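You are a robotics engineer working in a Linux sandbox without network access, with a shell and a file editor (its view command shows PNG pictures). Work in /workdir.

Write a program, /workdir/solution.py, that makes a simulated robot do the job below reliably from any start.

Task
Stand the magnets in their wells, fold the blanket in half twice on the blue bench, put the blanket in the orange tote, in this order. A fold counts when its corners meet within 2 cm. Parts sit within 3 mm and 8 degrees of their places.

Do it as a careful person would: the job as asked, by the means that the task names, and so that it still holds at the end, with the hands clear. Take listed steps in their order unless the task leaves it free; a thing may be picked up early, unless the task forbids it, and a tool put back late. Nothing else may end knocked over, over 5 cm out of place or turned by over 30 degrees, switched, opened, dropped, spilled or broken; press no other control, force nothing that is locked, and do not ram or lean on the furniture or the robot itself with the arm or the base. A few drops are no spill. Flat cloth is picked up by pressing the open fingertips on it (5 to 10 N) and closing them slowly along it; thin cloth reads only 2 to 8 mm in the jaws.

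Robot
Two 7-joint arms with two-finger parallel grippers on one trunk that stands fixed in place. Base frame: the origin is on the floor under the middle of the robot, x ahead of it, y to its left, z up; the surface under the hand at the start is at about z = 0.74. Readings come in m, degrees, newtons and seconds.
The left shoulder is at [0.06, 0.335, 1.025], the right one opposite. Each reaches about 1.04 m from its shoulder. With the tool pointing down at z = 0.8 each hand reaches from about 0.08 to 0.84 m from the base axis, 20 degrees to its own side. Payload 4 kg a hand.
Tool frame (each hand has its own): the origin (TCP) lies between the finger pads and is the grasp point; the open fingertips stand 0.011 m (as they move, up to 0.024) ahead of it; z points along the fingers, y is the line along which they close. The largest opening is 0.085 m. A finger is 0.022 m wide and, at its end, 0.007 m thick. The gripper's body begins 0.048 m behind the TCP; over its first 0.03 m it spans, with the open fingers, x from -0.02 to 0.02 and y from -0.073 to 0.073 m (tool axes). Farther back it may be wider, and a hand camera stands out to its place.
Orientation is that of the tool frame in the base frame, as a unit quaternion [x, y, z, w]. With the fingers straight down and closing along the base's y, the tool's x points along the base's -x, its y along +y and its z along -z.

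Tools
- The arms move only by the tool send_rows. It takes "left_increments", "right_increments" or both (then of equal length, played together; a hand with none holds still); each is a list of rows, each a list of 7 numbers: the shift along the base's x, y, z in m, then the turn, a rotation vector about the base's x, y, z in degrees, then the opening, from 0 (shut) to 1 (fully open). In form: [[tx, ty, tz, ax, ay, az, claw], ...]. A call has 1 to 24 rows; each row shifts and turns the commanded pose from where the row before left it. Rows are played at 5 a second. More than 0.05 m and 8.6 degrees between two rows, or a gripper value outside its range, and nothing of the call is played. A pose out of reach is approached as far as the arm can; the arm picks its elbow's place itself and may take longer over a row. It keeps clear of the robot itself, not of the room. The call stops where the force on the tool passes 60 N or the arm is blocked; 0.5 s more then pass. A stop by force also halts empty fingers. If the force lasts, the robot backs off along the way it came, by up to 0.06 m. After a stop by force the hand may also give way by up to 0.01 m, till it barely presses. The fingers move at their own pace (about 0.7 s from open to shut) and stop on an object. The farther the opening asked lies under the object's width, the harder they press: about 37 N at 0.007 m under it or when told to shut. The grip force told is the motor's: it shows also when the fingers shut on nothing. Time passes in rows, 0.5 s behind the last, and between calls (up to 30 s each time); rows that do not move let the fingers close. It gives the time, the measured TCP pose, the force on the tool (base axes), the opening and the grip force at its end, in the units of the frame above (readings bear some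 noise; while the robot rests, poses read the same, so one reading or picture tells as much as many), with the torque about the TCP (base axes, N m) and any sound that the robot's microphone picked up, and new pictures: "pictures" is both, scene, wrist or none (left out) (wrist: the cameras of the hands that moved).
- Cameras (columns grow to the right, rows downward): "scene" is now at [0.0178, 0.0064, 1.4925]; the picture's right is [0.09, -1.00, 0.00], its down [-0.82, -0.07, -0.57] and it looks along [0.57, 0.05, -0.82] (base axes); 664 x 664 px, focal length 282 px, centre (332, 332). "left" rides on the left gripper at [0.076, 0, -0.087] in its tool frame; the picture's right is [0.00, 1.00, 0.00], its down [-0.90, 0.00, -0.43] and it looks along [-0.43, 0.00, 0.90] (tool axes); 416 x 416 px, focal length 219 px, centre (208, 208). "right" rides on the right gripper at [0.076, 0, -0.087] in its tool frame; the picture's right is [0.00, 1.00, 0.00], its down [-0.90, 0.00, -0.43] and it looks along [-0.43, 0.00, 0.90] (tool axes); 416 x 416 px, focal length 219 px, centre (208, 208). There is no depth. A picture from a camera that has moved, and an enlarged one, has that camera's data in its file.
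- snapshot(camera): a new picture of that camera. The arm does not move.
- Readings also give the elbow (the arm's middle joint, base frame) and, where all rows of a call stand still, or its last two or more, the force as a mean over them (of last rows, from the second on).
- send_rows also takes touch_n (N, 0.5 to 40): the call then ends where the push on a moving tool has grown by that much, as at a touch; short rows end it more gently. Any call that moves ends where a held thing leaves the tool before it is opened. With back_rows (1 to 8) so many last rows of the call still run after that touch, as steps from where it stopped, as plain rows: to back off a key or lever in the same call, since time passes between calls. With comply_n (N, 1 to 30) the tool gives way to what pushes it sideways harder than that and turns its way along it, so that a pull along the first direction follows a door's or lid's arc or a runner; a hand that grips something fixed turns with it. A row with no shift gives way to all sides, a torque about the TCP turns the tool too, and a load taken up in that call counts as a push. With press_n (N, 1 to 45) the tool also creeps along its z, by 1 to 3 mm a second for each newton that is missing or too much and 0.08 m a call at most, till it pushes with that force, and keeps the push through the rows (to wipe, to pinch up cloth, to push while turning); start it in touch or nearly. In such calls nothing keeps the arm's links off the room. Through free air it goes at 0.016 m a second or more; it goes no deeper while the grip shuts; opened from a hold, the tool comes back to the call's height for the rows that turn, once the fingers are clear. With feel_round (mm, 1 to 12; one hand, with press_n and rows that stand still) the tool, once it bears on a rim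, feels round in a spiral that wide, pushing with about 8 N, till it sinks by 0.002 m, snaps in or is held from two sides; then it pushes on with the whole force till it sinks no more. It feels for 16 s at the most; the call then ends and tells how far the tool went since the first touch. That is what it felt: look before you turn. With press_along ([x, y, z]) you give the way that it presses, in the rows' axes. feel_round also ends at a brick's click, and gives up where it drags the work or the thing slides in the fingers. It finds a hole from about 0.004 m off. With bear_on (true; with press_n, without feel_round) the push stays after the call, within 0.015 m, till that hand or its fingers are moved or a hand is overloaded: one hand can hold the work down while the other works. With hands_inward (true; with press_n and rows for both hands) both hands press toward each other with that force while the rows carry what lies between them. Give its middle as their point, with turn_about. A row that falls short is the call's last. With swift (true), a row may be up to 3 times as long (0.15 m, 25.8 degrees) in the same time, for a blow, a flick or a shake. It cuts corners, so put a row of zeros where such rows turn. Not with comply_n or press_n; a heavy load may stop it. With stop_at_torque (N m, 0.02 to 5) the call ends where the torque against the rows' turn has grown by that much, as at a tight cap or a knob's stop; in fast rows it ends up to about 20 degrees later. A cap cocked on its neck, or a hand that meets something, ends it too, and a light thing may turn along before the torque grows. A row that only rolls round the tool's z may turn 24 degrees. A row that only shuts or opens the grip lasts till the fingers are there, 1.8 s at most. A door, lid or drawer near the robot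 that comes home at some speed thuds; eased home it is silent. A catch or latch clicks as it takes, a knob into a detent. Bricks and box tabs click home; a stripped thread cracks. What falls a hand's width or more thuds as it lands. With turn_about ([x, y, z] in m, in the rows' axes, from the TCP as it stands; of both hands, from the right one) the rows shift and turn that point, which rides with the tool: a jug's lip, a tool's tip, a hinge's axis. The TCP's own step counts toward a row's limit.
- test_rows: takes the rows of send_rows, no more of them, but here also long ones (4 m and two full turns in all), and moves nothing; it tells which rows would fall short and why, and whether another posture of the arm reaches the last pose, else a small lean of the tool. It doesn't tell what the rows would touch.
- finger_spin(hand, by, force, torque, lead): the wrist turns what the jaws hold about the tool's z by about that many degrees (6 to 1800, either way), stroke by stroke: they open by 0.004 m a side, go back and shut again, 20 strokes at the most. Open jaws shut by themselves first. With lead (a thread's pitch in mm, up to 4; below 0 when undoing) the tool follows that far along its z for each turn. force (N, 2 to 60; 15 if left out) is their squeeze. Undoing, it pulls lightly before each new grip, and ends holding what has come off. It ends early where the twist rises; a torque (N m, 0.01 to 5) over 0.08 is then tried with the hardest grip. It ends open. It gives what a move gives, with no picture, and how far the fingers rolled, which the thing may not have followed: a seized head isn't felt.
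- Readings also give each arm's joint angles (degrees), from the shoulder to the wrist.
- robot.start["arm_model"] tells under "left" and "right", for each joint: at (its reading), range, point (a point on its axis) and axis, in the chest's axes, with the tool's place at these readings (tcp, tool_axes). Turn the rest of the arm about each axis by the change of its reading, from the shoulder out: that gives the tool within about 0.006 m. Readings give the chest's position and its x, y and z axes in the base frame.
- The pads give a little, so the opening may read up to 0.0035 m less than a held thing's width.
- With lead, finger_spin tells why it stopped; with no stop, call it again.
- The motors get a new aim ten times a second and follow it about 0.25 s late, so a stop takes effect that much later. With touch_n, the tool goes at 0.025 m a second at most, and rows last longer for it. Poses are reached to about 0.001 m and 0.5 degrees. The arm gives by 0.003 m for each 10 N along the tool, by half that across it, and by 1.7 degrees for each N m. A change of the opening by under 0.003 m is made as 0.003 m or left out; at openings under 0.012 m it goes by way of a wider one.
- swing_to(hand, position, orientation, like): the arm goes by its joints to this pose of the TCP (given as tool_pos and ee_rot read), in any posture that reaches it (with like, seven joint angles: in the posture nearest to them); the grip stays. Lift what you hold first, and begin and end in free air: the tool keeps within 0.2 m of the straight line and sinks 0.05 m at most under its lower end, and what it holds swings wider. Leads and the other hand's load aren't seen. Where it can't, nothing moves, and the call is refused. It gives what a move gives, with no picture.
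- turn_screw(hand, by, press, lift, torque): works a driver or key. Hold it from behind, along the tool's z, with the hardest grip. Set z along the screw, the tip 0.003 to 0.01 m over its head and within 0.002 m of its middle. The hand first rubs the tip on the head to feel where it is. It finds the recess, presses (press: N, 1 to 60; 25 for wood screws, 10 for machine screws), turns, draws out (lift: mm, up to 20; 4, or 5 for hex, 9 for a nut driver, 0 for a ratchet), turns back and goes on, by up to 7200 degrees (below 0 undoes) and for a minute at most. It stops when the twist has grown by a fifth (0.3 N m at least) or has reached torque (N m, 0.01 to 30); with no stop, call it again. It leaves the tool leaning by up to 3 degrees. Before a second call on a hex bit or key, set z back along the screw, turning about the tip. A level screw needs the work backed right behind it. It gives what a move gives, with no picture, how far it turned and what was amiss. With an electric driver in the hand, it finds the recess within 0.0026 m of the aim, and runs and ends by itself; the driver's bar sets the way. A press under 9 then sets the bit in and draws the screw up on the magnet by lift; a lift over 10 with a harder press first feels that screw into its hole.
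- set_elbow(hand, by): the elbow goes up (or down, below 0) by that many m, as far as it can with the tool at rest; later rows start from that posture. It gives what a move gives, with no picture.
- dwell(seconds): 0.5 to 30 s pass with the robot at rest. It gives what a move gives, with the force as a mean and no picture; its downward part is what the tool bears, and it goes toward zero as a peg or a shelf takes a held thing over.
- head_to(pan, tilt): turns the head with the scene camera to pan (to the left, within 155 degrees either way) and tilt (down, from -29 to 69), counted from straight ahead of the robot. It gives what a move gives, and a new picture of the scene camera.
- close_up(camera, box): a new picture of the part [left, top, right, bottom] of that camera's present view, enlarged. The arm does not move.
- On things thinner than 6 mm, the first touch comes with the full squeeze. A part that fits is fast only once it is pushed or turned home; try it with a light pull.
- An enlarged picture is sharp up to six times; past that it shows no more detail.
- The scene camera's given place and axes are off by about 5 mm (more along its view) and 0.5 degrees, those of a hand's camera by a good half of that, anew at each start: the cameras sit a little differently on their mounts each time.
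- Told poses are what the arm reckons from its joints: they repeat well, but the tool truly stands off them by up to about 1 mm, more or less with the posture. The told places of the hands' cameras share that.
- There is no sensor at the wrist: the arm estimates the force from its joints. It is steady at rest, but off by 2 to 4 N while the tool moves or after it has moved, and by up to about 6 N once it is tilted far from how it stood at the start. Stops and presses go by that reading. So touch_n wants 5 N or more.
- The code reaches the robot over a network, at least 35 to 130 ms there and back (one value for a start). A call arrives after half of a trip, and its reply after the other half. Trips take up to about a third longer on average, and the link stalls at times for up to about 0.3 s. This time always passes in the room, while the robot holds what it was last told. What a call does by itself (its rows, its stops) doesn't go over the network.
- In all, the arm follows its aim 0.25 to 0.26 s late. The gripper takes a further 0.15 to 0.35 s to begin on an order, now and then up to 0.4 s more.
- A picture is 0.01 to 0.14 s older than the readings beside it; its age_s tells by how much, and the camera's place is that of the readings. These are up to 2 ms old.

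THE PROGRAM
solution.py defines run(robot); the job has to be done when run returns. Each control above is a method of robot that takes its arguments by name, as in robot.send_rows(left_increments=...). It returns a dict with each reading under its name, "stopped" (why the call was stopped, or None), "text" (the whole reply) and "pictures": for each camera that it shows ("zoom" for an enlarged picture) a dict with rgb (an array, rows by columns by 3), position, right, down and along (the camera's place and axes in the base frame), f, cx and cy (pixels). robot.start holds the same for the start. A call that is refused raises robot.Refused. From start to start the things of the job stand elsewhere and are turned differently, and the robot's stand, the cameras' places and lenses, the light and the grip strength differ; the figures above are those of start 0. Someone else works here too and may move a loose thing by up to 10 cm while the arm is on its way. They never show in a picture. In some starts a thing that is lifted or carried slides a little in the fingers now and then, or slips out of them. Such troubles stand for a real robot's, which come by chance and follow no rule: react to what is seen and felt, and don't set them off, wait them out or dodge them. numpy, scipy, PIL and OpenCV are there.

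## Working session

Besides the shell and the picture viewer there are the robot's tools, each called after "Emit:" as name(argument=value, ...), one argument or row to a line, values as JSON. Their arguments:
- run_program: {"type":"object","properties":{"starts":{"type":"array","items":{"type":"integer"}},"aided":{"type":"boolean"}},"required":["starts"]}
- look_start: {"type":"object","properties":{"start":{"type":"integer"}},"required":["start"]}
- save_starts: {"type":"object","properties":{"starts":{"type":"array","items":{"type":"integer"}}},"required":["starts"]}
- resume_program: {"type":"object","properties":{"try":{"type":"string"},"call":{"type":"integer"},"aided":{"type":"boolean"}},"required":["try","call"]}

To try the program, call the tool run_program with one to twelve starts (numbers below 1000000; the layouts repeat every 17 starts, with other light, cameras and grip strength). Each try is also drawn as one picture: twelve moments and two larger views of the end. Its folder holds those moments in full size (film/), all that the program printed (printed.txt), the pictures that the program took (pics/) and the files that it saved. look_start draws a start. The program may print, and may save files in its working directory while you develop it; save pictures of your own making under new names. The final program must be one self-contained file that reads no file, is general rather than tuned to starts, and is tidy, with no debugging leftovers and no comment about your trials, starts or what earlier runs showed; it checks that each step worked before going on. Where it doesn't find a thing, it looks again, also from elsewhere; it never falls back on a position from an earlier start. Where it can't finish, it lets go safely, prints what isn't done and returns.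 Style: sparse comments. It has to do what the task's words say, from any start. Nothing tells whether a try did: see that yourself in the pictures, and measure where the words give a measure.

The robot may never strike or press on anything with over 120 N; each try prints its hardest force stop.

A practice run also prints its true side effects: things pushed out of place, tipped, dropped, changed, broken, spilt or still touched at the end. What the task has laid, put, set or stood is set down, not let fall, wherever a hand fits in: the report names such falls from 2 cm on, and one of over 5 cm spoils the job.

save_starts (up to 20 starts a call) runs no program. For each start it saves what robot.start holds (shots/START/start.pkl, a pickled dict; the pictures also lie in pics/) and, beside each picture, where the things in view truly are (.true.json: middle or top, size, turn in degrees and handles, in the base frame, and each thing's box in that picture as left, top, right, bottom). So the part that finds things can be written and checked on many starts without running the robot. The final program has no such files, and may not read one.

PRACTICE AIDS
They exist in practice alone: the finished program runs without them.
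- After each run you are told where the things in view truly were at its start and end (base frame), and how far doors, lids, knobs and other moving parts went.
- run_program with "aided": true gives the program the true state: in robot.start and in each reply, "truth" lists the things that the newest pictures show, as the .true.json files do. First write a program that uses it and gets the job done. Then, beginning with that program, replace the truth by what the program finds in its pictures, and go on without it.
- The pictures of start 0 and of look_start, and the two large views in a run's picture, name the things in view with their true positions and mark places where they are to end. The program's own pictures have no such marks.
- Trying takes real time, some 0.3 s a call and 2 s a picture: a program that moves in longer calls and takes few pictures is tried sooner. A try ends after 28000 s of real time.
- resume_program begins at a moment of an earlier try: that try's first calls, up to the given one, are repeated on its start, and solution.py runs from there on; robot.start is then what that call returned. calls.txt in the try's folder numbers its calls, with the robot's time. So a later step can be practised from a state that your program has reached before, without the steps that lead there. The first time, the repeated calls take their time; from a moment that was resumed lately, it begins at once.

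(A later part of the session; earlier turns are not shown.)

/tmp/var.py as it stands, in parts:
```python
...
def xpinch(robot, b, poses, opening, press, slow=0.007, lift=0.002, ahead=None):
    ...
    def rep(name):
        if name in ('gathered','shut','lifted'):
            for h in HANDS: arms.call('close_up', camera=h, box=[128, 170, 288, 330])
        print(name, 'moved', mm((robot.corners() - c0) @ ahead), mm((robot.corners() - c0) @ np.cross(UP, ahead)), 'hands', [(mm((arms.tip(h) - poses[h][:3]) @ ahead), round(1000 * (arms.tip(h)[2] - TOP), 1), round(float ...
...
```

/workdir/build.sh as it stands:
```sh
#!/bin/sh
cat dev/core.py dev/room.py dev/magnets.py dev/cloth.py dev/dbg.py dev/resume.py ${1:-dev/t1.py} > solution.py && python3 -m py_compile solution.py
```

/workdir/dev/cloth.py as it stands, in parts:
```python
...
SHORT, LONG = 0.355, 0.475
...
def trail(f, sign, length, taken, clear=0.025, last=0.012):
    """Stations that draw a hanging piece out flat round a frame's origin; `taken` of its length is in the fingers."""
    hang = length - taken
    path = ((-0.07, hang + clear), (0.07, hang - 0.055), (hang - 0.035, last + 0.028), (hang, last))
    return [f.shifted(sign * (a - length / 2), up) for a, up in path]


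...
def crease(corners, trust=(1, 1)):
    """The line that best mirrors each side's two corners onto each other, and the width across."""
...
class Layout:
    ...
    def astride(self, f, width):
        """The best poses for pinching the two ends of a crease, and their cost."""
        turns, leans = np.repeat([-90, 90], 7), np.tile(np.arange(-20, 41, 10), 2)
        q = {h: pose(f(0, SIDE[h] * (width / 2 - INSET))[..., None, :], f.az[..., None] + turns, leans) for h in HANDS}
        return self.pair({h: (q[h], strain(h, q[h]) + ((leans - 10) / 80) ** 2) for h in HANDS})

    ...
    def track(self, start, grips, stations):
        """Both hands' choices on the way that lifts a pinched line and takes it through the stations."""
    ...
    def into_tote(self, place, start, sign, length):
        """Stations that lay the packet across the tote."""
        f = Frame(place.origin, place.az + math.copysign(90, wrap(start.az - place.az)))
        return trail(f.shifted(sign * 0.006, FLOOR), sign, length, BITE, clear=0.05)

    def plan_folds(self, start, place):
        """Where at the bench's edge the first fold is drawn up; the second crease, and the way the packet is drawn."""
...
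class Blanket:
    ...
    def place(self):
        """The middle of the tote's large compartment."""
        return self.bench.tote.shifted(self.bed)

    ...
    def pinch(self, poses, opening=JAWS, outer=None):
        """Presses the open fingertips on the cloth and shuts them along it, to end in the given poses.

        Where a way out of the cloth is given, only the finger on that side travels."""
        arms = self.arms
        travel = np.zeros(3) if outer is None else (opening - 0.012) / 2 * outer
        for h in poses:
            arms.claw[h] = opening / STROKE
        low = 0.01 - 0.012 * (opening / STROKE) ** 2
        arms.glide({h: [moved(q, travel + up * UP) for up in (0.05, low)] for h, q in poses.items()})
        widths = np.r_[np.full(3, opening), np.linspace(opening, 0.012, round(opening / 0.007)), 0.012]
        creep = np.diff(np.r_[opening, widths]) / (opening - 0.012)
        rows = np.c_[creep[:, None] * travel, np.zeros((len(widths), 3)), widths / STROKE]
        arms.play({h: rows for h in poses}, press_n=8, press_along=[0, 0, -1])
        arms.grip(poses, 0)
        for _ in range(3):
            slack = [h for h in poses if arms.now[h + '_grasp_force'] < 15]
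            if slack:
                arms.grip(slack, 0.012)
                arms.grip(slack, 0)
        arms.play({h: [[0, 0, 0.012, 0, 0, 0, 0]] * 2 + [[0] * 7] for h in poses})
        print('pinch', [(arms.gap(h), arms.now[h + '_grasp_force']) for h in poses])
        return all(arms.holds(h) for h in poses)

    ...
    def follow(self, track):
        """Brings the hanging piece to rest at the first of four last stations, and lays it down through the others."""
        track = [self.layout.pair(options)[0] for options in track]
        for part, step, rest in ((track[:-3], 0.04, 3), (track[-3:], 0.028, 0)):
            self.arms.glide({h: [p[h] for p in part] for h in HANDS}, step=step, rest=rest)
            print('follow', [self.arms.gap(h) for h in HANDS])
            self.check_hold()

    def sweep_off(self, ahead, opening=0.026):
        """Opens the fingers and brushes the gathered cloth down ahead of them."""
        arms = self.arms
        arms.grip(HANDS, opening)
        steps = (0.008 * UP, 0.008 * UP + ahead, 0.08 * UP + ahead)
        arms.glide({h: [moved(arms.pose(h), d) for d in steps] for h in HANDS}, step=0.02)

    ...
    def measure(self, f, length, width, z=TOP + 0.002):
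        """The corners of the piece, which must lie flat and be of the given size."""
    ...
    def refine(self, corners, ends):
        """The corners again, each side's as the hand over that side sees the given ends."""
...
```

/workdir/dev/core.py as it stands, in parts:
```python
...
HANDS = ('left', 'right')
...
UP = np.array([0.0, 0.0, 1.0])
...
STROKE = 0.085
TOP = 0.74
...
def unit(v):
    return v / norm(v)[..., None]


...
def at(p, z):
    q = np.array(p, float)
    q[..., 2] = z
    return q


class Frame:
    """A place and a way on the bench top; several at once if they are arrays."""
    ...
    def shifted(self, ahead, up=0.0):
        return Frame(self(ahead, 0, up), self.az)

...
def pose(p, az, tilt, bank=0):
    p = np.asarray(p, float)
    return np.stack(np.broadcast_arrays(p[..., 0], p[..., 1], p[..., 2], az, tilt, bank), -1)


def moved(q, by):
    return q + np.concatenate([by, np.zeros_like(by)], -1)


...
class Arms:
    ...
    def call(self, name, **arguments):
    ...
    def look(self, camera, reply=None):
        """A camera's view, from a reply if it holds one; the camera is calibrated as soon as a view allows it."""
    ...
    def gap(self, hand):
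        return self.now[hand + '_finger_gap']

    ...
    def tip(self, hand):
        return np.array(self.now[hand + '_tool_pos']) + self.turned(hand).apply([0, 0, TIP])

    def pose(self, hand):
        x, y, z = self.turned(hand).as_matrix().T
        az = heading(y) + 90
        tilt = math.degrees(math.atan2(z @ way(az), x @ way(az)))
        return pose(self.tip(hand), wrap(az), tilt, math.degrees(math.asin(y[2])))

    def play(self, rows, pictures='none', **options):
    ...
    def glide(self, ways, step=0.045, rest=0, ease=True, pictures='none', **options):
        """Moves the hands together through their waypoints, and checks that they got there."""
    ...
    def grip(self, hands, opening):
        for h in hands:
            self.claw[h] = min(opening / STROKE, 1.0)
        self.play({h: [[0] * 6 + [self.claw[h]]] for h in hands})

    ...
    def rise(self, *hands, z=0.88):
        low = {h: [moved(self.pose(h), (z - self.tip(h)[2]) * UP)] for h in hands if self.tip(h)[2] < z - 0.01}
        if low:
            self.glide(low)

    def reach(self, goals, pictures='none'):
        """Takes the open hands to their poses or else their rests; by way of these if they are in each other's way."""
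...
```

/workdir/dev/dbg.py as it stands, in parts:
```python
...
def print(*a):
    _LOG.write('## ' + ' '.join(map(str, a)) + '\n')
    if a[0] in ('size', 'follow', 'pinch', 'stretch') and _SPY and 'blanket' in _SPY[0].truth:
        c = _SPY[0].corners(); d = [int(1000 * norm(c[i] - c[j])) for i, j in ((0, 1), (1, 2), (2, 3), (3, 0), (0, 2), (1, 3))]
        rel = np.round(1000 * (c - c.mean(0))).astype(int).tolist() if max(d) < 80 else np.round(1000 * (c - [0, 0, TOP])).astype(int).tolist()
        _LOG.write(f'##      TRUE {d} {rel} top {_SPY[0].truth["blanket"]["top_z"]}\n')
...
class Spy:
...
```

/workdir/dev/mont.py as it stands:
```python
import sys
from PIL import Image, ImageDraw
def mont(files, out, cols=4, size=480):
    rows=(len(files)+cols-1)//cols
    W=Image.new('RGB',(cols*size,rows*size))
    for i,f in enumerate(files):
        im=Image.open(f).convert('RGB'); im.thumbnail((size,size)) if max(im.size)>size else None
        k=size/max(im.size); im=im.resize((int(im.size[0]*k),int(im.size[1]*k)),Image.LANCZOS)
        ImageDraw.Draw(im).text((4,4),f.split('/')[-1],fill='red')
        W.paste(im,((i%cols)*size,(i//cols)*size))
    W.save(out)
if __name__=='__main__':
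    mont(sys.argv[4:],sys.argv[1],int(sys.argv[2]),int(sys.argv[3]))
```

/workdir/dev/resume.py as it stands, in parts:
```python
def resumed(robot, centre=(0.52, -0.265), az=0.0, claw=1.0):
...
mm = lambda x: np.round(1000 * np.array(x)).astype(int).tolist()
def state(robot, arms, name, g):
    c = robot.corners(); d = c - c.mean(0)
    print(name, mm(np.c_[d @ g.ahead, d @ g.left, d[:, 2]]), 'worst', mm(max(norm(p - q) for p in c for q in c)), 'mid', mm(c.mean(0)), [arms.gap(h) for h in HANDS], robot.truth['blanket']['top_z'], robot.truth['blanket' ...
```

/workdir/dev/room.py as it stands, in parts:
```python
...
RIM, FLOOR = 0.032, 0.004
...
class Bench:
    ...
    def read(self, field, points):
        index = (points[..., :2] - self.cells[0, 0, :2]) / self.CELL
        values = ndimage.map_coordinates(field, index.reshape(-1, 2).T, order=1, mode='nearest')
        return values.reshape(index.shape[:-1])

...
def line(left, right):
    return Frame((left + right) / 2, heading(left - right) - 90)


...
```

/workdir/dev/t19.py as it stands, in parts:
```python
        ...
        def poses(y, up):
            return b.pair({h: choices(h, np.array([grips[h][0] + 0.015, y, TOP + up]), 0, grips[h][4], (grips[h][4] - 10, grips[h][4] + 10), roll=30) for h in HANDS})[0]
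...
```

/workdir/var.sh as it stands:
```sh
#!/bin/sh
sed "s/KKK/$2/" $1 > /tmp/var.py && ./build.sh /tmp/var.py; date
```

View /workdir/v/m.png

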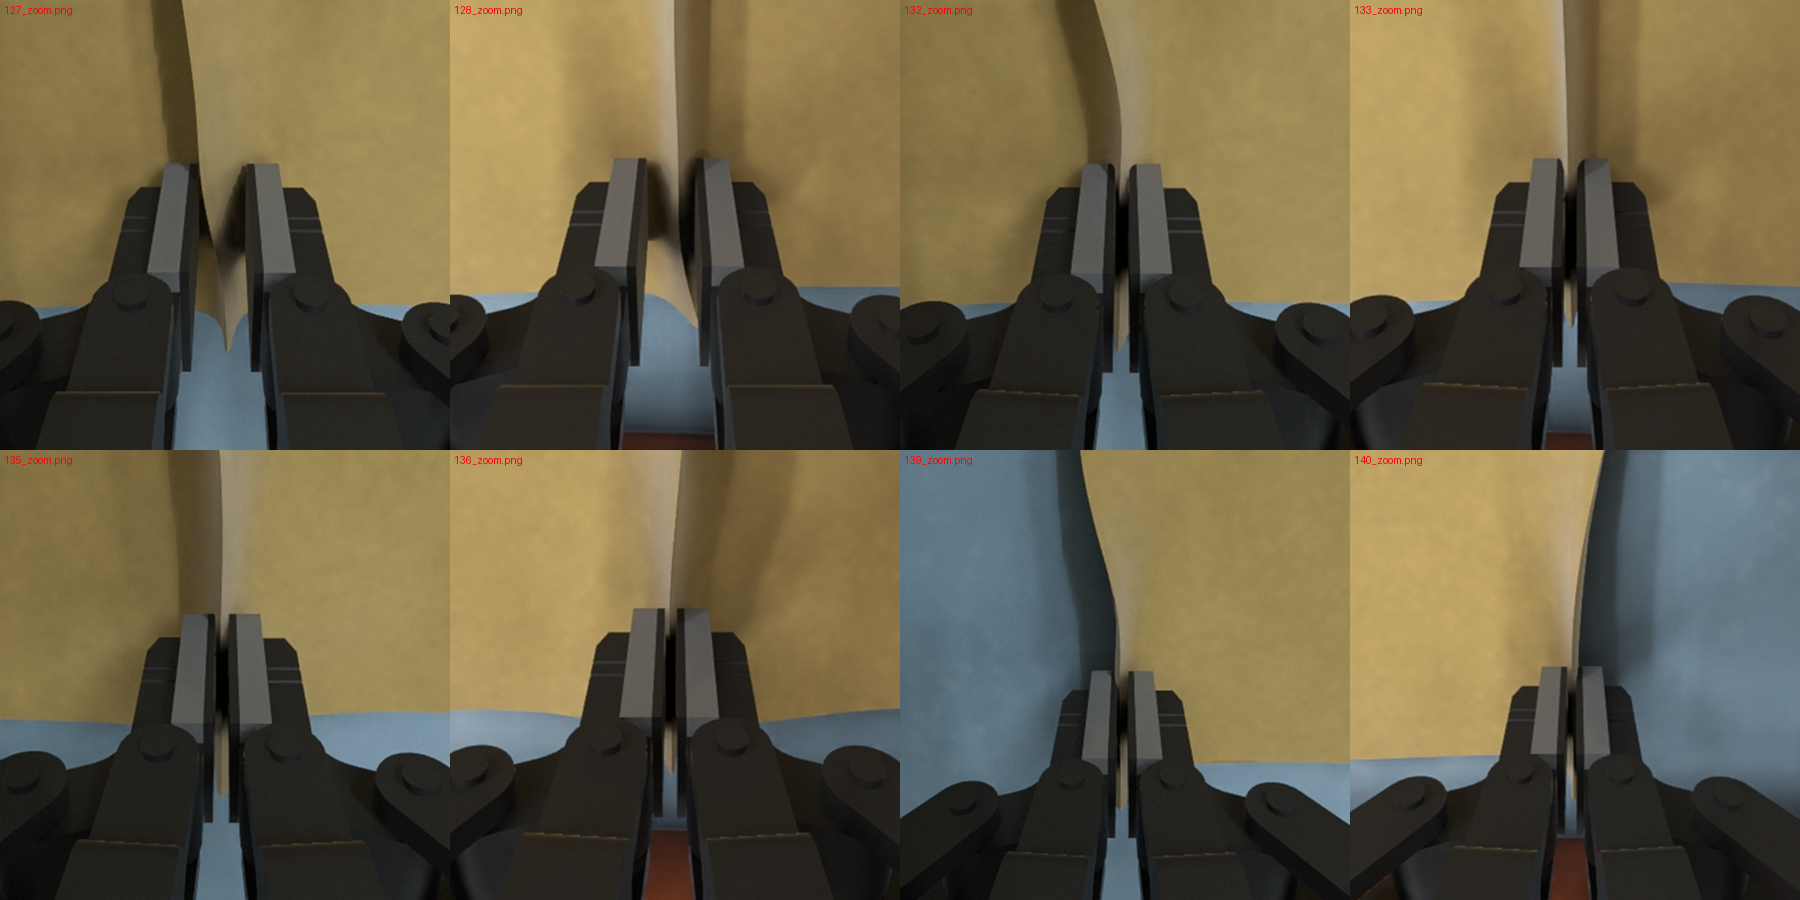

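```bash
cd /workdir && cat > dev/t22.py <<'EOF'


def xpinch(robot, b, poses, opening, press, ahead):
    arms = b.arms
    c0 = robot.corners()
    for h in poses:
        arms.claw[h] = opening / STROKE
    low = 0.008 - 0.012 * (opening / STROKE) ** 2
    arms.glide({h: [moved(q, up * UP) for up in (0.04, low)] for h, q in poses.items()})
    def rep(name):
        print(name, 'moved', mm((robot.corners() - c0) @ ahead), mm((robot.corners() - c0) @ np.cross(UP, ahead)), 'hands', [(mm((arms.tip(h) - poses[h][:3]) @ ahead), round(1000 * (arms.tip(h)[2] - TOP), 1), arms.gap(h), arms.now[h + '_grasp_force']) for h in poses])
    widths = np.r_[np.full(4, opening), np.linspace(opening, 0.012, round(opening / 0.007))]
    arms.play({h: np.c_[np.zeros((len(widths), 6)), widths / STROKE] for h in poses}, press_n=press, press_along=[0, 0, -1])
    rep('gathered')
    for h in poses: arms.claw[h] = 0
    arms.play({h: [[0, 0, 0.0006, 0, 0, 0, 0]] * 6 + [[0, 0, 0.012, 0, 0, 0, 0]] * 2 for h in poses})
    rep('lifted')

def run(robot):
    robot = Spy(robot)
    try:
        arms, bench = resumed(robot, claw=1.0)
        b = Blanket(arms, bench, 0.0275)
        arms.rise(*HANDS)
        c = at(robot.corners(), TOP)
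        c[1] += [-0.008, 0.006, 0]
        f, width = crease(np.array([[c[2], c[1]], [c[3], c[0]]]))
        stations, second, sign = b.layout.plan_folds(f, b.place())
        opening, aim = KKK
        grips = b.layout.astride(f, width)[0]
        arms.reach({h: moved(q, 0.06 * UP) for h, q in grips.items()})
        xpinch(robot, b, grips, opening, 14, f.ahead)
        b.follow(b.layout.track(f, grips, stations))
        b.sweep_off(0.03 * unit(at(stations[-1].origin - stations[0].origin, 0)))
        corners = b.measure(second, SHORT, LONG / 2)
        f, width = crease(b.refine(corners, [0, 1]), (1, 0.4) if second.left @ bench.ahead < 0 else (0.4, 1))
        packet = f.shifted(sign * 0.04)
        f = f.shifted(-sign * aim)
        grips = b.layout.astride(f, width)[0]
        xpinch(robot, b, grips, opening, 14, sign * f.ahead)
        b.follow(b.layout.track(f, grips, trail(packet, sign, SHORT / 2, 0.02, last=0.006)))
        g = Frame(f.origin, f.az + 180 * (sign < 0))
        state(robot, arms, 'laid', g)
        held = {h: arms.pose(h) for h in HANDS}
        arms.grip(HANDS, 0.035)
        for h in HANDS: arms.call('close_up', camera=h, box=[108, 130, 308, 330])
        arms.glide({h: [moved(q, 0.07 * UP)] for h, q in held.items()}, pictures='wrist')
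        state(robot, arms, 'free', g)
        arms.glide({h: [moved(q, -0.002 * UP)] for h, q in held.items()})
        for h in HANDS: arms.claw[h] = 0
        arms.play({h: [[0, 0, 0.0003, 0, 0, 0, 0]] * 7 + [[0, 0, 0.012, 0, 0, 0, 0]] * 2 for h in HANDS})
        state(robot, arms, 'again', g)
        for h in HANDS: arms.call('close_up', camera=h, box=[108, 130, 308, 330])
        start = line(*(at(held[h][:3], TOP) for h in HANDS))
        tote = b.layout.into_tote(b.place(), start, sign, SHORT / 2)
        b.follow(b.layout.track(start, held, tote))
        b.sweep_off(0.02 * sign * tote[0].ahead)
        state(robot, arms, 'tote', Frame(f.origin, tote[0].az + 180 * (sign < 0)))
        b.measure(Frame(b.place().origin, tote[0].az), SHORT / 2, LONG / 2, TOP + FLOOR + 0.002)
    except Exception:
        print(_tb.format_exc())
        arms.look('scene')
EOF
sed -i 's/sign, length, BITE, clear=0.05)/sign, length, 0.02, clear=0.05, last=0.008)/' dev/cloth.py
./var.sh dev/t22.py "0.042, 0.0045"
```

```text
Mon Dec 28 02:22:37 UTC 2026
```

Emit:
resume_program(
  try="024_start1",
  call=92,
  aided=true,
)

```text
start 1: the program ran to its end; ended at 363 s after 29 calls; force stops 0; side effects: none; picture: runs/051_start1/film.png
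truly, at the start (base frame, m): magnet middle [0.575, -0.422, 0.757], turned 58.0 degrees; magnet middle [0.352, -0.42, 0.757], turned 84.0 degrees; magnet middle [0.464, -0.437, 0.757], turned -59.0 degrees; magnet middle [0.646, -0.451, 0.757], turned -143.0 degrees; magnet middle [0.78, -0.303, 0.757], turned -150.0 degrees; blanket middle [0.621, 0.149, 0.76], its own corners [[0.463, 0.176, 0.741], [0.582, 0.106, 0.741], [0.682, 0.225, 0.746], [0.626, 0.102, 0.741]], 23% lying open; blue bench top [0.625, 0.234, 0.74], turned 90.0 degrees; orange tote top [0.548, -0.265, 0.744], turned -90.0 degrees; spool washer middle [0.56, -0.585, 0.745], turned -90.0 degrees; small wire spool middle [0.45, -0.628, 0.769], turned -90.0 degrees; tote middle [0.52, -0.265, 0.756], turned -90.0 degrees; brake disc middle [0.56, -0.66, 0.745], turned -90.0 degrees; brake spring middle [0.61, -0.725, 0.75], turned -90.0 degrees; wing nut middle [0.61, -0.795, 0.75], turned -90.0 degrees
truly, at the end (base frame, m): magnet middle [0.575, -0.422, 0.757], turned 58.0 degrees; magnet middle [0.352, -0.42, 0.757], turned 84.0 degrees; magnet middle [0.464, -0.437, 0.757], turned -59.0 degrees; magnet middle [0.646, -0.451, 0.757], turned -143.0 degrees; magnet middle [0.78, -0.303, 0.757], turned -150.0 degrees; blanket middle [0.569, -0.249, 0.754], its own corners [[0.416, -0.208, 0.745], [0.433, -0.192, 0.745], [0.585, -0.112, 0.741], [0.565, -0.14, 0.741]], 31% lying open; blue bench top [0.625, 0.234, 0.74], turned 90.0 degrees; orange tote top [0.548, -0.27, 0.744], turned -91.0 degrees; tote middle [0.52, -0.27, 0.756], turned -91.0 degrees; firebrick liner middle [0.64, 0.526, 0.803], turned -90.0 degrees; firebrick liner middle [0.64, 0.474, 0.803], turned -90.0 degrees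; flue top middle [0.5, 0.497, 0.75], turned -90.0 degrees; liner comb middle [0.64, 0.5, 0.752], turned -90.0 degrees; fire grate middle [0.38, 0.5, 0.752], turned 0.0 degrees; burner foot plate middle [0.525, 0.675, 0.746], turned -90.0 degrees; spool washer middle [0.56, -0.585, 0.745], turned -90.0 degrees
```

```bash
cd /workdir; grep '^##' runs/051_start1/log.txt | cut -c1-200;  grep '^\[' runs/051_start1/log.txt | cut -d' ' -f1-5 | tail -30; ls runs/051_start1/pics/*.png | tail -12
```

```text
## packing [(8.4, 90.0, 1), (3.8, 90.0, -1), (8.4, -90.0, 1), (9.6, -90.0, -1)]
## gathered moved [18, 18, -13, -12] [0, 2, 3, 1] hands [(3, 3.6, 0.0095, 0.9), (2, 2.6, 0.0109, 0.6)]
## lifted moved [21, 22, -18, -20] [0, 0, 1, -1] hands [(0, 23.0, 0.0027, 9.9), (0, 21.5, 0.0024, 31.0)]
## follow [0.0027, 0.0024]
##      TRUE [344, 17, 352, 10, 351, 345] [[249, -121, 34], [257, 223, 40], [268, 230, 28], [259, -122, 34]] top 1.01
## follow [0.0024, 0.0024]
##      TRUE [347, 13, 355, 4, 352, 350] [[336, -122, 2], [345, 225, 3], [333, 230, 1], [339, -125, 1]] top 0.773
## shift left None [1.0309 1.     0.9941]
## size [-3.6408 -5.9904] [-6.1254 -3.0685] [0.0758 0.7932 1.2914 2.297 ] [ 0.3343  0.2304  0.3352 -0.121   0.5656  0.2306  0.5696 -0.1184]
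##      TRUE [347, 13, 355, 5, 352, 350] [[335, -122, 2], [345, 225, 3], [333, 230, 1], [339, -125, 1]] top 0.755
## shift left [-0.      0.0015 -0.0033] [1.0309 1.     0.9941]
## shift right [ 0.0016  0.0033 -0.0029] [0.9881 1.     0.995 ]
## refine 0 [3.8, -1.4]
## refine 1 [-0.2, -3.2]
## gathered moved [-15, 10, 7, -13] [3, 3, 5, 5] hands [(4, 7.4, 0.0105, 2.6), (-2, 2.0, 0.0109, 1.5)]
## lifted moved [-27, 13, 3, -22] [-5, 2, 9, -1] hands [(0, 28.2, 0.0027, 4.6), (0, 19.1, 0.0044, 30.9)]
## follow [0.0027, 0.0044]
##      TRUE [35, 61, 94, 138, 77, 140] [[329, 154, 27], [353, 180, 33], [402, 161, 1], [440, 75, 1]] top 0.937
## follow [0.0027, 0.0048]
##      TRUE [32, 104, 131, 123, 136, 114] [[325, 77, 1], [347, 101, 1], [427, 168, 1], [442, 37, 1]] top 0.78
## laid [[19, -60, 0], [-5, -38, 0], [-72, 42, 0], [59, 57, 0]] worst 137 mid [385, 96, 741] [0.0027, 0.0048] 0.78 0.28
## free [[15, -60, 0], [-6, -36, 0], [-69, 40, 0], [59, 55, 0]] worst 131 mid [385, 100, 741] [0.0347, 0.0357] 0.779 0.29
## again [[21, -60, 0], [4, -44, 0], [-84, 48, 0], [59, 57, 0]] worst 151 mid [378, 90, 741] [0.0027, 0.0041] 0.79 0.27
## follow [0.0027, 0.0037]
##      TRUE [27, 117, 88, 132, 141, 106] [[420, -106, 72], [444, -109, 60], [533, -60, 1], [524, -148, 2]] top 0.968
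## follow [0.0027, 0.0041]
##      TRUE [24, 175, 39, 165, 199, 142] [[414, -210, 5], [431, -192, 5], [583, -105, 1], [564, -140, 1]] top 0.794
## tote [[45, -84, 2], [29, -67, 2], [-51, 85, -2], [-23, 65, -2]] worst 194 mid [500, -163, 743] [0.0258, 0.0258] 0.793 0.31
## size [64.4847 61.2156] [45.167  18.0335] [16.9178 18.4247  3.8492 27.3514] [ 0.4309 -0.1329  0.4036 -0.3733  0.7135 -0.1284  0.6589 -0.3608]
##      TRUE [23, 171, 34, 163, 194, 141] [[416, -208, 5], [433, -192, 5], [585, -112, 1], [565, -140, 1]] top 0.793
## Traceback (most recent call last):
[1] send_rows reach<_run_code<_run_module_as_main t=285.0 real=3
[2] send_rows xpinch<_run_code<_run_module_as_main t=286.6 real=5
[3] send_rows xpinch<_run_code<_run_module_as_main t=290.6 real=17
[4] send_rows xpinch<_run_code<_run_module_as_main t=297.5 real=46
[5] send_rows follow<_run_code<_run_module_as_main t=301.9 real=65
[6] send_rows follow<_run_code<_run_module_as_main t=306.7 real=91
[7] send_rows grip<sweep_off<_run_code t=308.0 real=97
[8] send_rows sweep_off<_run_code<_run_module_as_main t=310.5 real=103
[9] send_rows reach<view_at<inspect t=314.1 real=107
[10] send_rows reach<hover<refine t=317.7 real=111
[11] send_rows xpinch<_run_code<_run_module_as_main t=319.8 real=114
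[12] send_rows xpinch<_run_code<_run_module_as_main t=324.3 real=131
[13] send_rows xpinch<_run_code<_run_module_as_main t=331.2 real=156
[14] send_rows follow<_run_code<_run_module_as_main t=335.0 real=188
[15] send_rows follow<_run_code<_run_module_as_main t=338.3 real=214
[16] send_rows grip<_run_code<_run_module_as_main t=340.6 real=222
[17] close_up _run_code<_run_module_as_main t=None real=223
[18] close_up _run_code<_run_module_as_main t=None real=224
[19] send_rows _run_code<_run_module_as_main t=342.3 real=229
[20] send_rows _run_code<_run_module_as_main t=343.8 real=233
[21] send_rows _run_code<_run_module_as_main t=346.8 real=250
[22] close_up _run_code<_run_module_as_main t=None real=251
[23] close_up _run_code<_run_module_as_main t=None real=253
[24] send_rows follow<_run_code<_run_module_as_main t=350.5 real=288
[25] send_rows follow<_run_code<_run_module_as_main t=354.1 real=322
[26] send_rows grip<sweep_off<_run_code t=355.2 real=329
[27] send_rows sweep_off<_run_code<_run_module_as_main t=357.6 real=335
[28] send_rows reach<view_at<inspect t=363.1 real=343
[29] snapshot look<_run_code<_run_module_as_main t=None real=345
runs/051_start1/pics/132_right.png
runs/051_start1/pics/134_left.png
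runs/051_start1/pics/134_right.png
runs/051_start1/pics/142_zoom.png
runs/051_start1/pics/143_zoom.png
runs/051_start1/pics/144_left.png
runs/051_start1/pics/144_right.png
runs/051_start1/pics/147_zoom.png
runs/051_start1/pics/148_zoom.png
runs/051_start1/pics/154_left.png
runs/051_start1/pics/154_right.png
runs/051_start1/pics/155_scene.png
```

```bash
cd /workdir && cd runs/051_start1/pics && python3 ../../../dev/mont.py ../../../v/m.png 4 420 134_left.png 134_right.png 142_zoom.png 143_zoom.png 144_left.png 144_right.png 147_zoom.png 148_zoom.png; cd /workdir; grep -A3 -E '^\[(4|12|13)\]' runs/051_start1/log.txt | cut -c1-330
```

```text
[4] send_rows xpinch<_run_code<_run_module_as_main t=297.5 real=46  | l [0.5573 0.2128 0.763 ] F[0.9, -0.4, -0.9] gap 0.0027 g9.9 q[ -5  46 -19  94   6  40  75] | r [ 0.5692 -0.087   0.7615] F[-0.5, 0.5, -0.3] gap 0.0024 g31.0 q[ 11  50 -15  84   3  44  69]
     c [[0.356, -0.122, 0.741], [0.349, 0.224, 0.741], [0.774, 0.247, 0.741], [0.787, -0.104, 0.741]] open 0.91 top 0.779
## lifted moved [21, 22, -18, -20] [0, 0, 1, -1] hands [(0, 23.0, 0.0027, 9.9), (0, 21.5, 0.0024, 31.0)]
[5] send_rows follow<_run_code<_run_module_as_main t=301.9 real=65  | l [0.2702 0.2047 0.9924] F[2.6, -0.4, -0.1] gap 0.0027 g9.8 q[-14 -10 -26 121 -16  67  85] | r [ 0.2699 -0.094   0.9918] F[0.4, -1.9, -1.7] gap 0.0024 g30.6 q[ 13  -1 -26 115 -10  60  55]
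--
[12] send_rows xpinch<_run_code<_run_module_as_main t=324.3 real=131  | l [0.3621 0.0561 0.7474] F[2.2, -1.7, 15.0] gap 0.0105 g2.6 q[  62   40   -3  135  109   30 -171] | r [0.5437 0.0627 0.742 ] F[-4.1, -1.3, 14.1] gap 0.0109 g1.5 q[ 38  58  -1  65   1  56 -40]
     c [[0.338, -0.107, 0.741], [0.348, 0.215, 0.743], [0.338, 0.223, 0.741], [0.344, -0.112, 0.741]] open 0.47 top 0.761
## gathered moved [-15, 10, 7, -13] [3, 3, 5, 5] hands [(4, 7.4, 0.0105, 2.6), (-2, 2.0, 0.0109, 1.5)]
[13] send_rows xpinch<_run_code<_run_module_as_main t=331.2 real=156  | l [0.3605 0.0597 0.7682] F[2.0, 0.3, -1.6] gap 0.0027 g4.6 q[  63   36   -1  134   98   27 -159] | r [0.5416 0.0602 0.7591] F[-1.5, -0.9, -2.8] gap 0.0044 g30.9 q[ 38  57  -1  65   1  58 -39]
     c [[0.33, -0.095, 0.741], [0.347, 0.212, 0.743], [0.342, 0.227, 0.741], [0.338, -0.103, 0.741]] open 0.46 top 0.782
## lifted moved [-27, 13, 3, -22] [-5, 2, 9, -1] hands [(0, 28.2, 0.0027, 4.6), (0, 19.1, 0.0044, 30.9)]
[14] send_rows follow<_run_code<_run_module_as_main t=335.0 real=188  | l [0.3605 0.1744 0.9223] F[2.2, -1.1, 0.1] gap 0.0027 g3.8 q[ 48   9 -13 131  50  49 -93] | r [0.5416 0.1743 0.9229] F[-0.8, -0.2, 1.2] gap 0.0044 g31.2 q[ 28  46 -15  66 -16  52 -29]
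```

View /workdir/v/m.png

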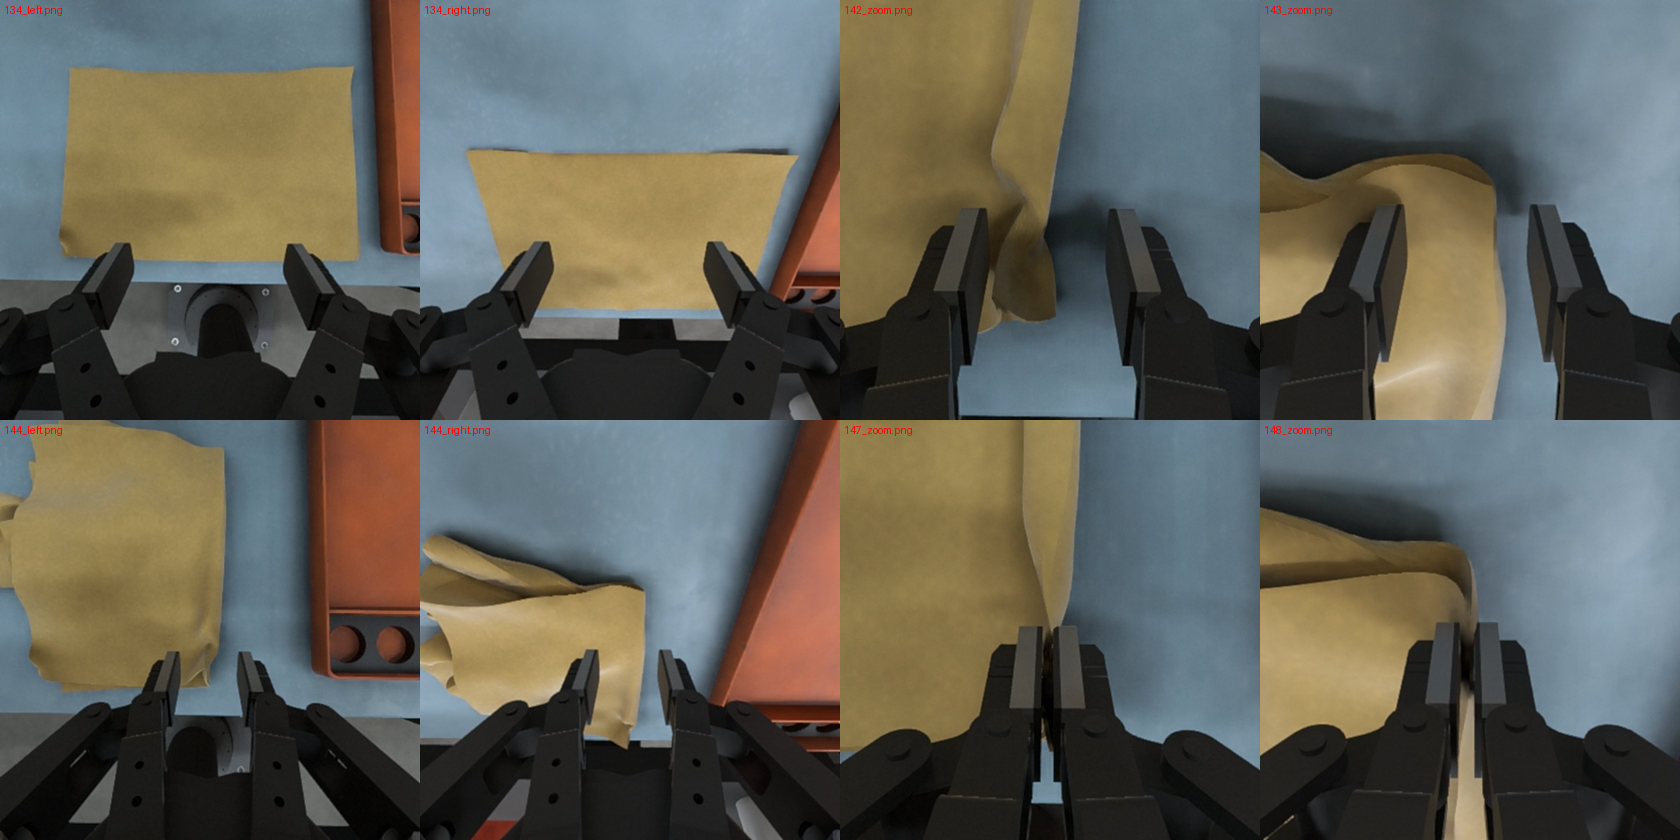

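```bash
cd /workdir && python3 - <<'EOF'
s=open('dev/t22.py').read()
s=s.replace("xpinch(robot, b, grips, opening, 14, f.ahead)","xpinch(robot, b, grips, 0.042, 14, f.ahead)")
s=s.replace("        for h in HANDS: arms.call('close_up', camera=h, box=[108, 130, 308, 330])\n        start","        start")
open('dev/t22.py','w').write(s)
EOF
./var.sh dev/t22.py "0.058, 0.0045"
```

```text
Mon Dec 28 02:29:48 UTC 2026
```

Emit:
resume_program(
  try="024_start1",
  call=92,
  aided=true,
)

```text
start 1: the program ran to its end; ended at 360 s after 27 calls; force stops 0; side effects: none; picture: runs/052_start1/film.png
truly, at the start (base frame, m): magnet middle [0.575, -0.422, 0.757], turned 58.0 degrees; magnet middle [0.352, -0.42, 0.757], turned 84.0 degrees; magnet middle [0.464, -0.437, 0.757], turned -59.0 degrees; magnet middle [0.646, -0.451, 0.757], turned -143.0 degrees; magnet middle [0.78, -0.303, 0.757], turned -150.0 degrees; blanket middle [0.621, 0.149, 0.76], its own corners [[0.463, 0.176, 0.741], [0.582, 0.106, 0.741], [0.682, 0.225, 0.746], [0.626, 0.102, 0.741]], 23% lying open; blue bench top [0.625, 0.234, 0.74], turned 90.0 degrees; orange tote top [0.548, -0.265, 0.744], turned -90.0 degrees; spool washer middle [0.56, -0.585, 0.745], turned -90.0 degrees; small wire spool middle [0.45, -0.628, 0.769], turned -90.0 degrees; tote middle [0.52, -0.265, 0.756], turned -90.0 degrees; brake disc middle [0.56, -0.66, 0.745], turned -90.0 degrees; brake spring middle [0.61, -0.725, 0.75], turned -90.0 degrees; wing nut middle [0.61, -0.795, 0.75], turned -90.0 degrees
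truly, at the end (base frame, m): magnet middle [0.575, -0.422, 0.757], turned 58.0 degrees; magnet middle [0.352, -0.42, 0.757], turned 84.0 degrees; magnet middle [0.464, -0.437, 0.757], turned -59.0 degrees; magnet middle [0.646, -0.451, 0.757], turned -143.0 degrees; magnet middle [0.78, -0.303, 0.757], turned -150.0 degrees; blanket middle [0.58, -0.248, 0.754], its own corners [[0.45, -0.169, 0.747], [0.439, -0.207, 0.745], [0.622, -0.109, 0.756], [0.589, -0.115, 0.741]], 31% lying open; blue bench top [0.625, 0.234, 0.74], turned 90.0 degrees; orange tote top [0.548, -0.269, 0.744], turned -91.0 degrees; tote middle [0.52, -0.269, 0.756], turned -91.0 degrees; firebrick liner middle [0.64, 0.526, 0.803], turned -90.0 degrees; firebrick liner middle [0.64, 0.474, 0.803], turned -90.0 degrees; flue top middle [0.5, 0.497, 0.75], turned -90.0 degrees; liner comb middle [0.64, 0.5, 0.752], turned -90.0 degrees; fire grate middle [0.38, 0.5, 0.752], turned 0.0 degrees; burner foot plate middle [0.525, 0.675, 0.746], turned -90.0 degrees; spool washer middle [0.56, -0.585, 0.745], turned -90.0 degrees
```

```bash
cd /workdir; grep '^##' runs/052_start1/log.txt | cut -c1-200 | tail -n +8; cd runs/052_start1/pics; ls *.png | tail -7; python3 ../../../dev/mont.py ../../../v/m.png 3 420 $(ls *.png | tail -6)
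```

```text
## shift left None [1.0305 1.     0.9941]
## size [-3.9962 -4.    ] [-5.849  -4.0207] [0.     1.5    1.7895 2.5862] [ 0.3354  0.232   0.3337 -0.119   0.567   0.232   0.5672 -0.119 ]
##      TRUE [347, 12, 353, 3, 351, 349] [[335, -120, 2], [345, 227, 3], [333, 231, 1], [338, -122, 1]] top 0.755
## shift left [ 0.0005  0.0017 -0.0032] [1.0305 1.     0.9941]
## shift right [ 0.0014  0.0035 -0.0025] [0.9886 1.     0.9945]
## refine 0 [3.8, -0.0]
## refine 1 [1.3, 0.3]
## gathered moved [-18, 25, 26, -19] [5, -3, -3, 6] hands [(2, 7.0, 0.015, 12.8), (-1, 2.1, 0.0112, 3.9)]
## lifted moved [-24, 26, 24, -24] [-1, -5, -3, -1] hands [(-1, 29.2, 0.0129, 30.4), (1, 19.2, 0.0044, 30.8)]
## follow [0.0129, 0.0044]
##      TRUE [36, 97, 32, 90, 81, 113] [[338, 157, 20], [341, 186, 42], [415, 138, 1], [410, 106, 1]] top 0.937
## follow [0.0129, 0.0048]
##      TRUE [18, 81, 35, 68, 81, 60] [[345, 100, 1], [353, 83, 3], [423, 124, 1], [413, 90, 1]] top 0.777
## laid [[-1, -39, -1], [16, -30, 1], [-25, 39, -1], [9, 30, -1]] worst 82 mid [384, 99, 742] [0.0129, 0.0048] 0.777 0.25
## free [[-2, -38, -1], [15, -30, 1], [-24, 39, -1], [10, 30, -1]] worst 80 mid [383, 102, 742] [0.0347, 0.0347] 0.775 0.27
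## again [[0, -39, 0], [18, -34, 1], [-28, 41, -1], [9, 33, -1]] worst 88 mid [380, 97, 742] [0.0024, 0.0044] 0.786 0.25
## follow [0.0024, 0.0041]
##      TRUE [45, 124, 31, 95, 98, 121] [[449, -104, 29], [442, -103, 74], [543, -106, 1], [534, -136, 1]] top 0.967
## follow [0.0024, 0.0044]
##      TRUE [39, 210, 39, 149, 184, 177] [[448, -168, 7], [437, -206, 5], [620, -103, 20], [586, -110, 1]] top 0.781
## tote [[19, -75, 0], [57, -86, -2], [-41, 97, 9], [-35, 64, -6]] worst 208 mid [525, -150, 747] [0.0265, 0.0265] 0.782 0.31
## size [36.5367 92.3713] [45.4391 21.8764] [16.8973 18.1581 11.858  23.7434] [ 0.4545 -0.1478  0.4133 -0.3579  0.7336 -0.101   0.6727 -0.3639]
##      TRUE [39, 207, 36, 149, 182, 176] [[450, -169, 7], [439, -207, 5], [622, -109, 16], [589, -115, 1]] top 0.782
## Traceback (most recent call last):
142_zoom.png
143_zoom.png
144_left.png
144_right.png
152_left.png
152_right.png
153_scene.png
```

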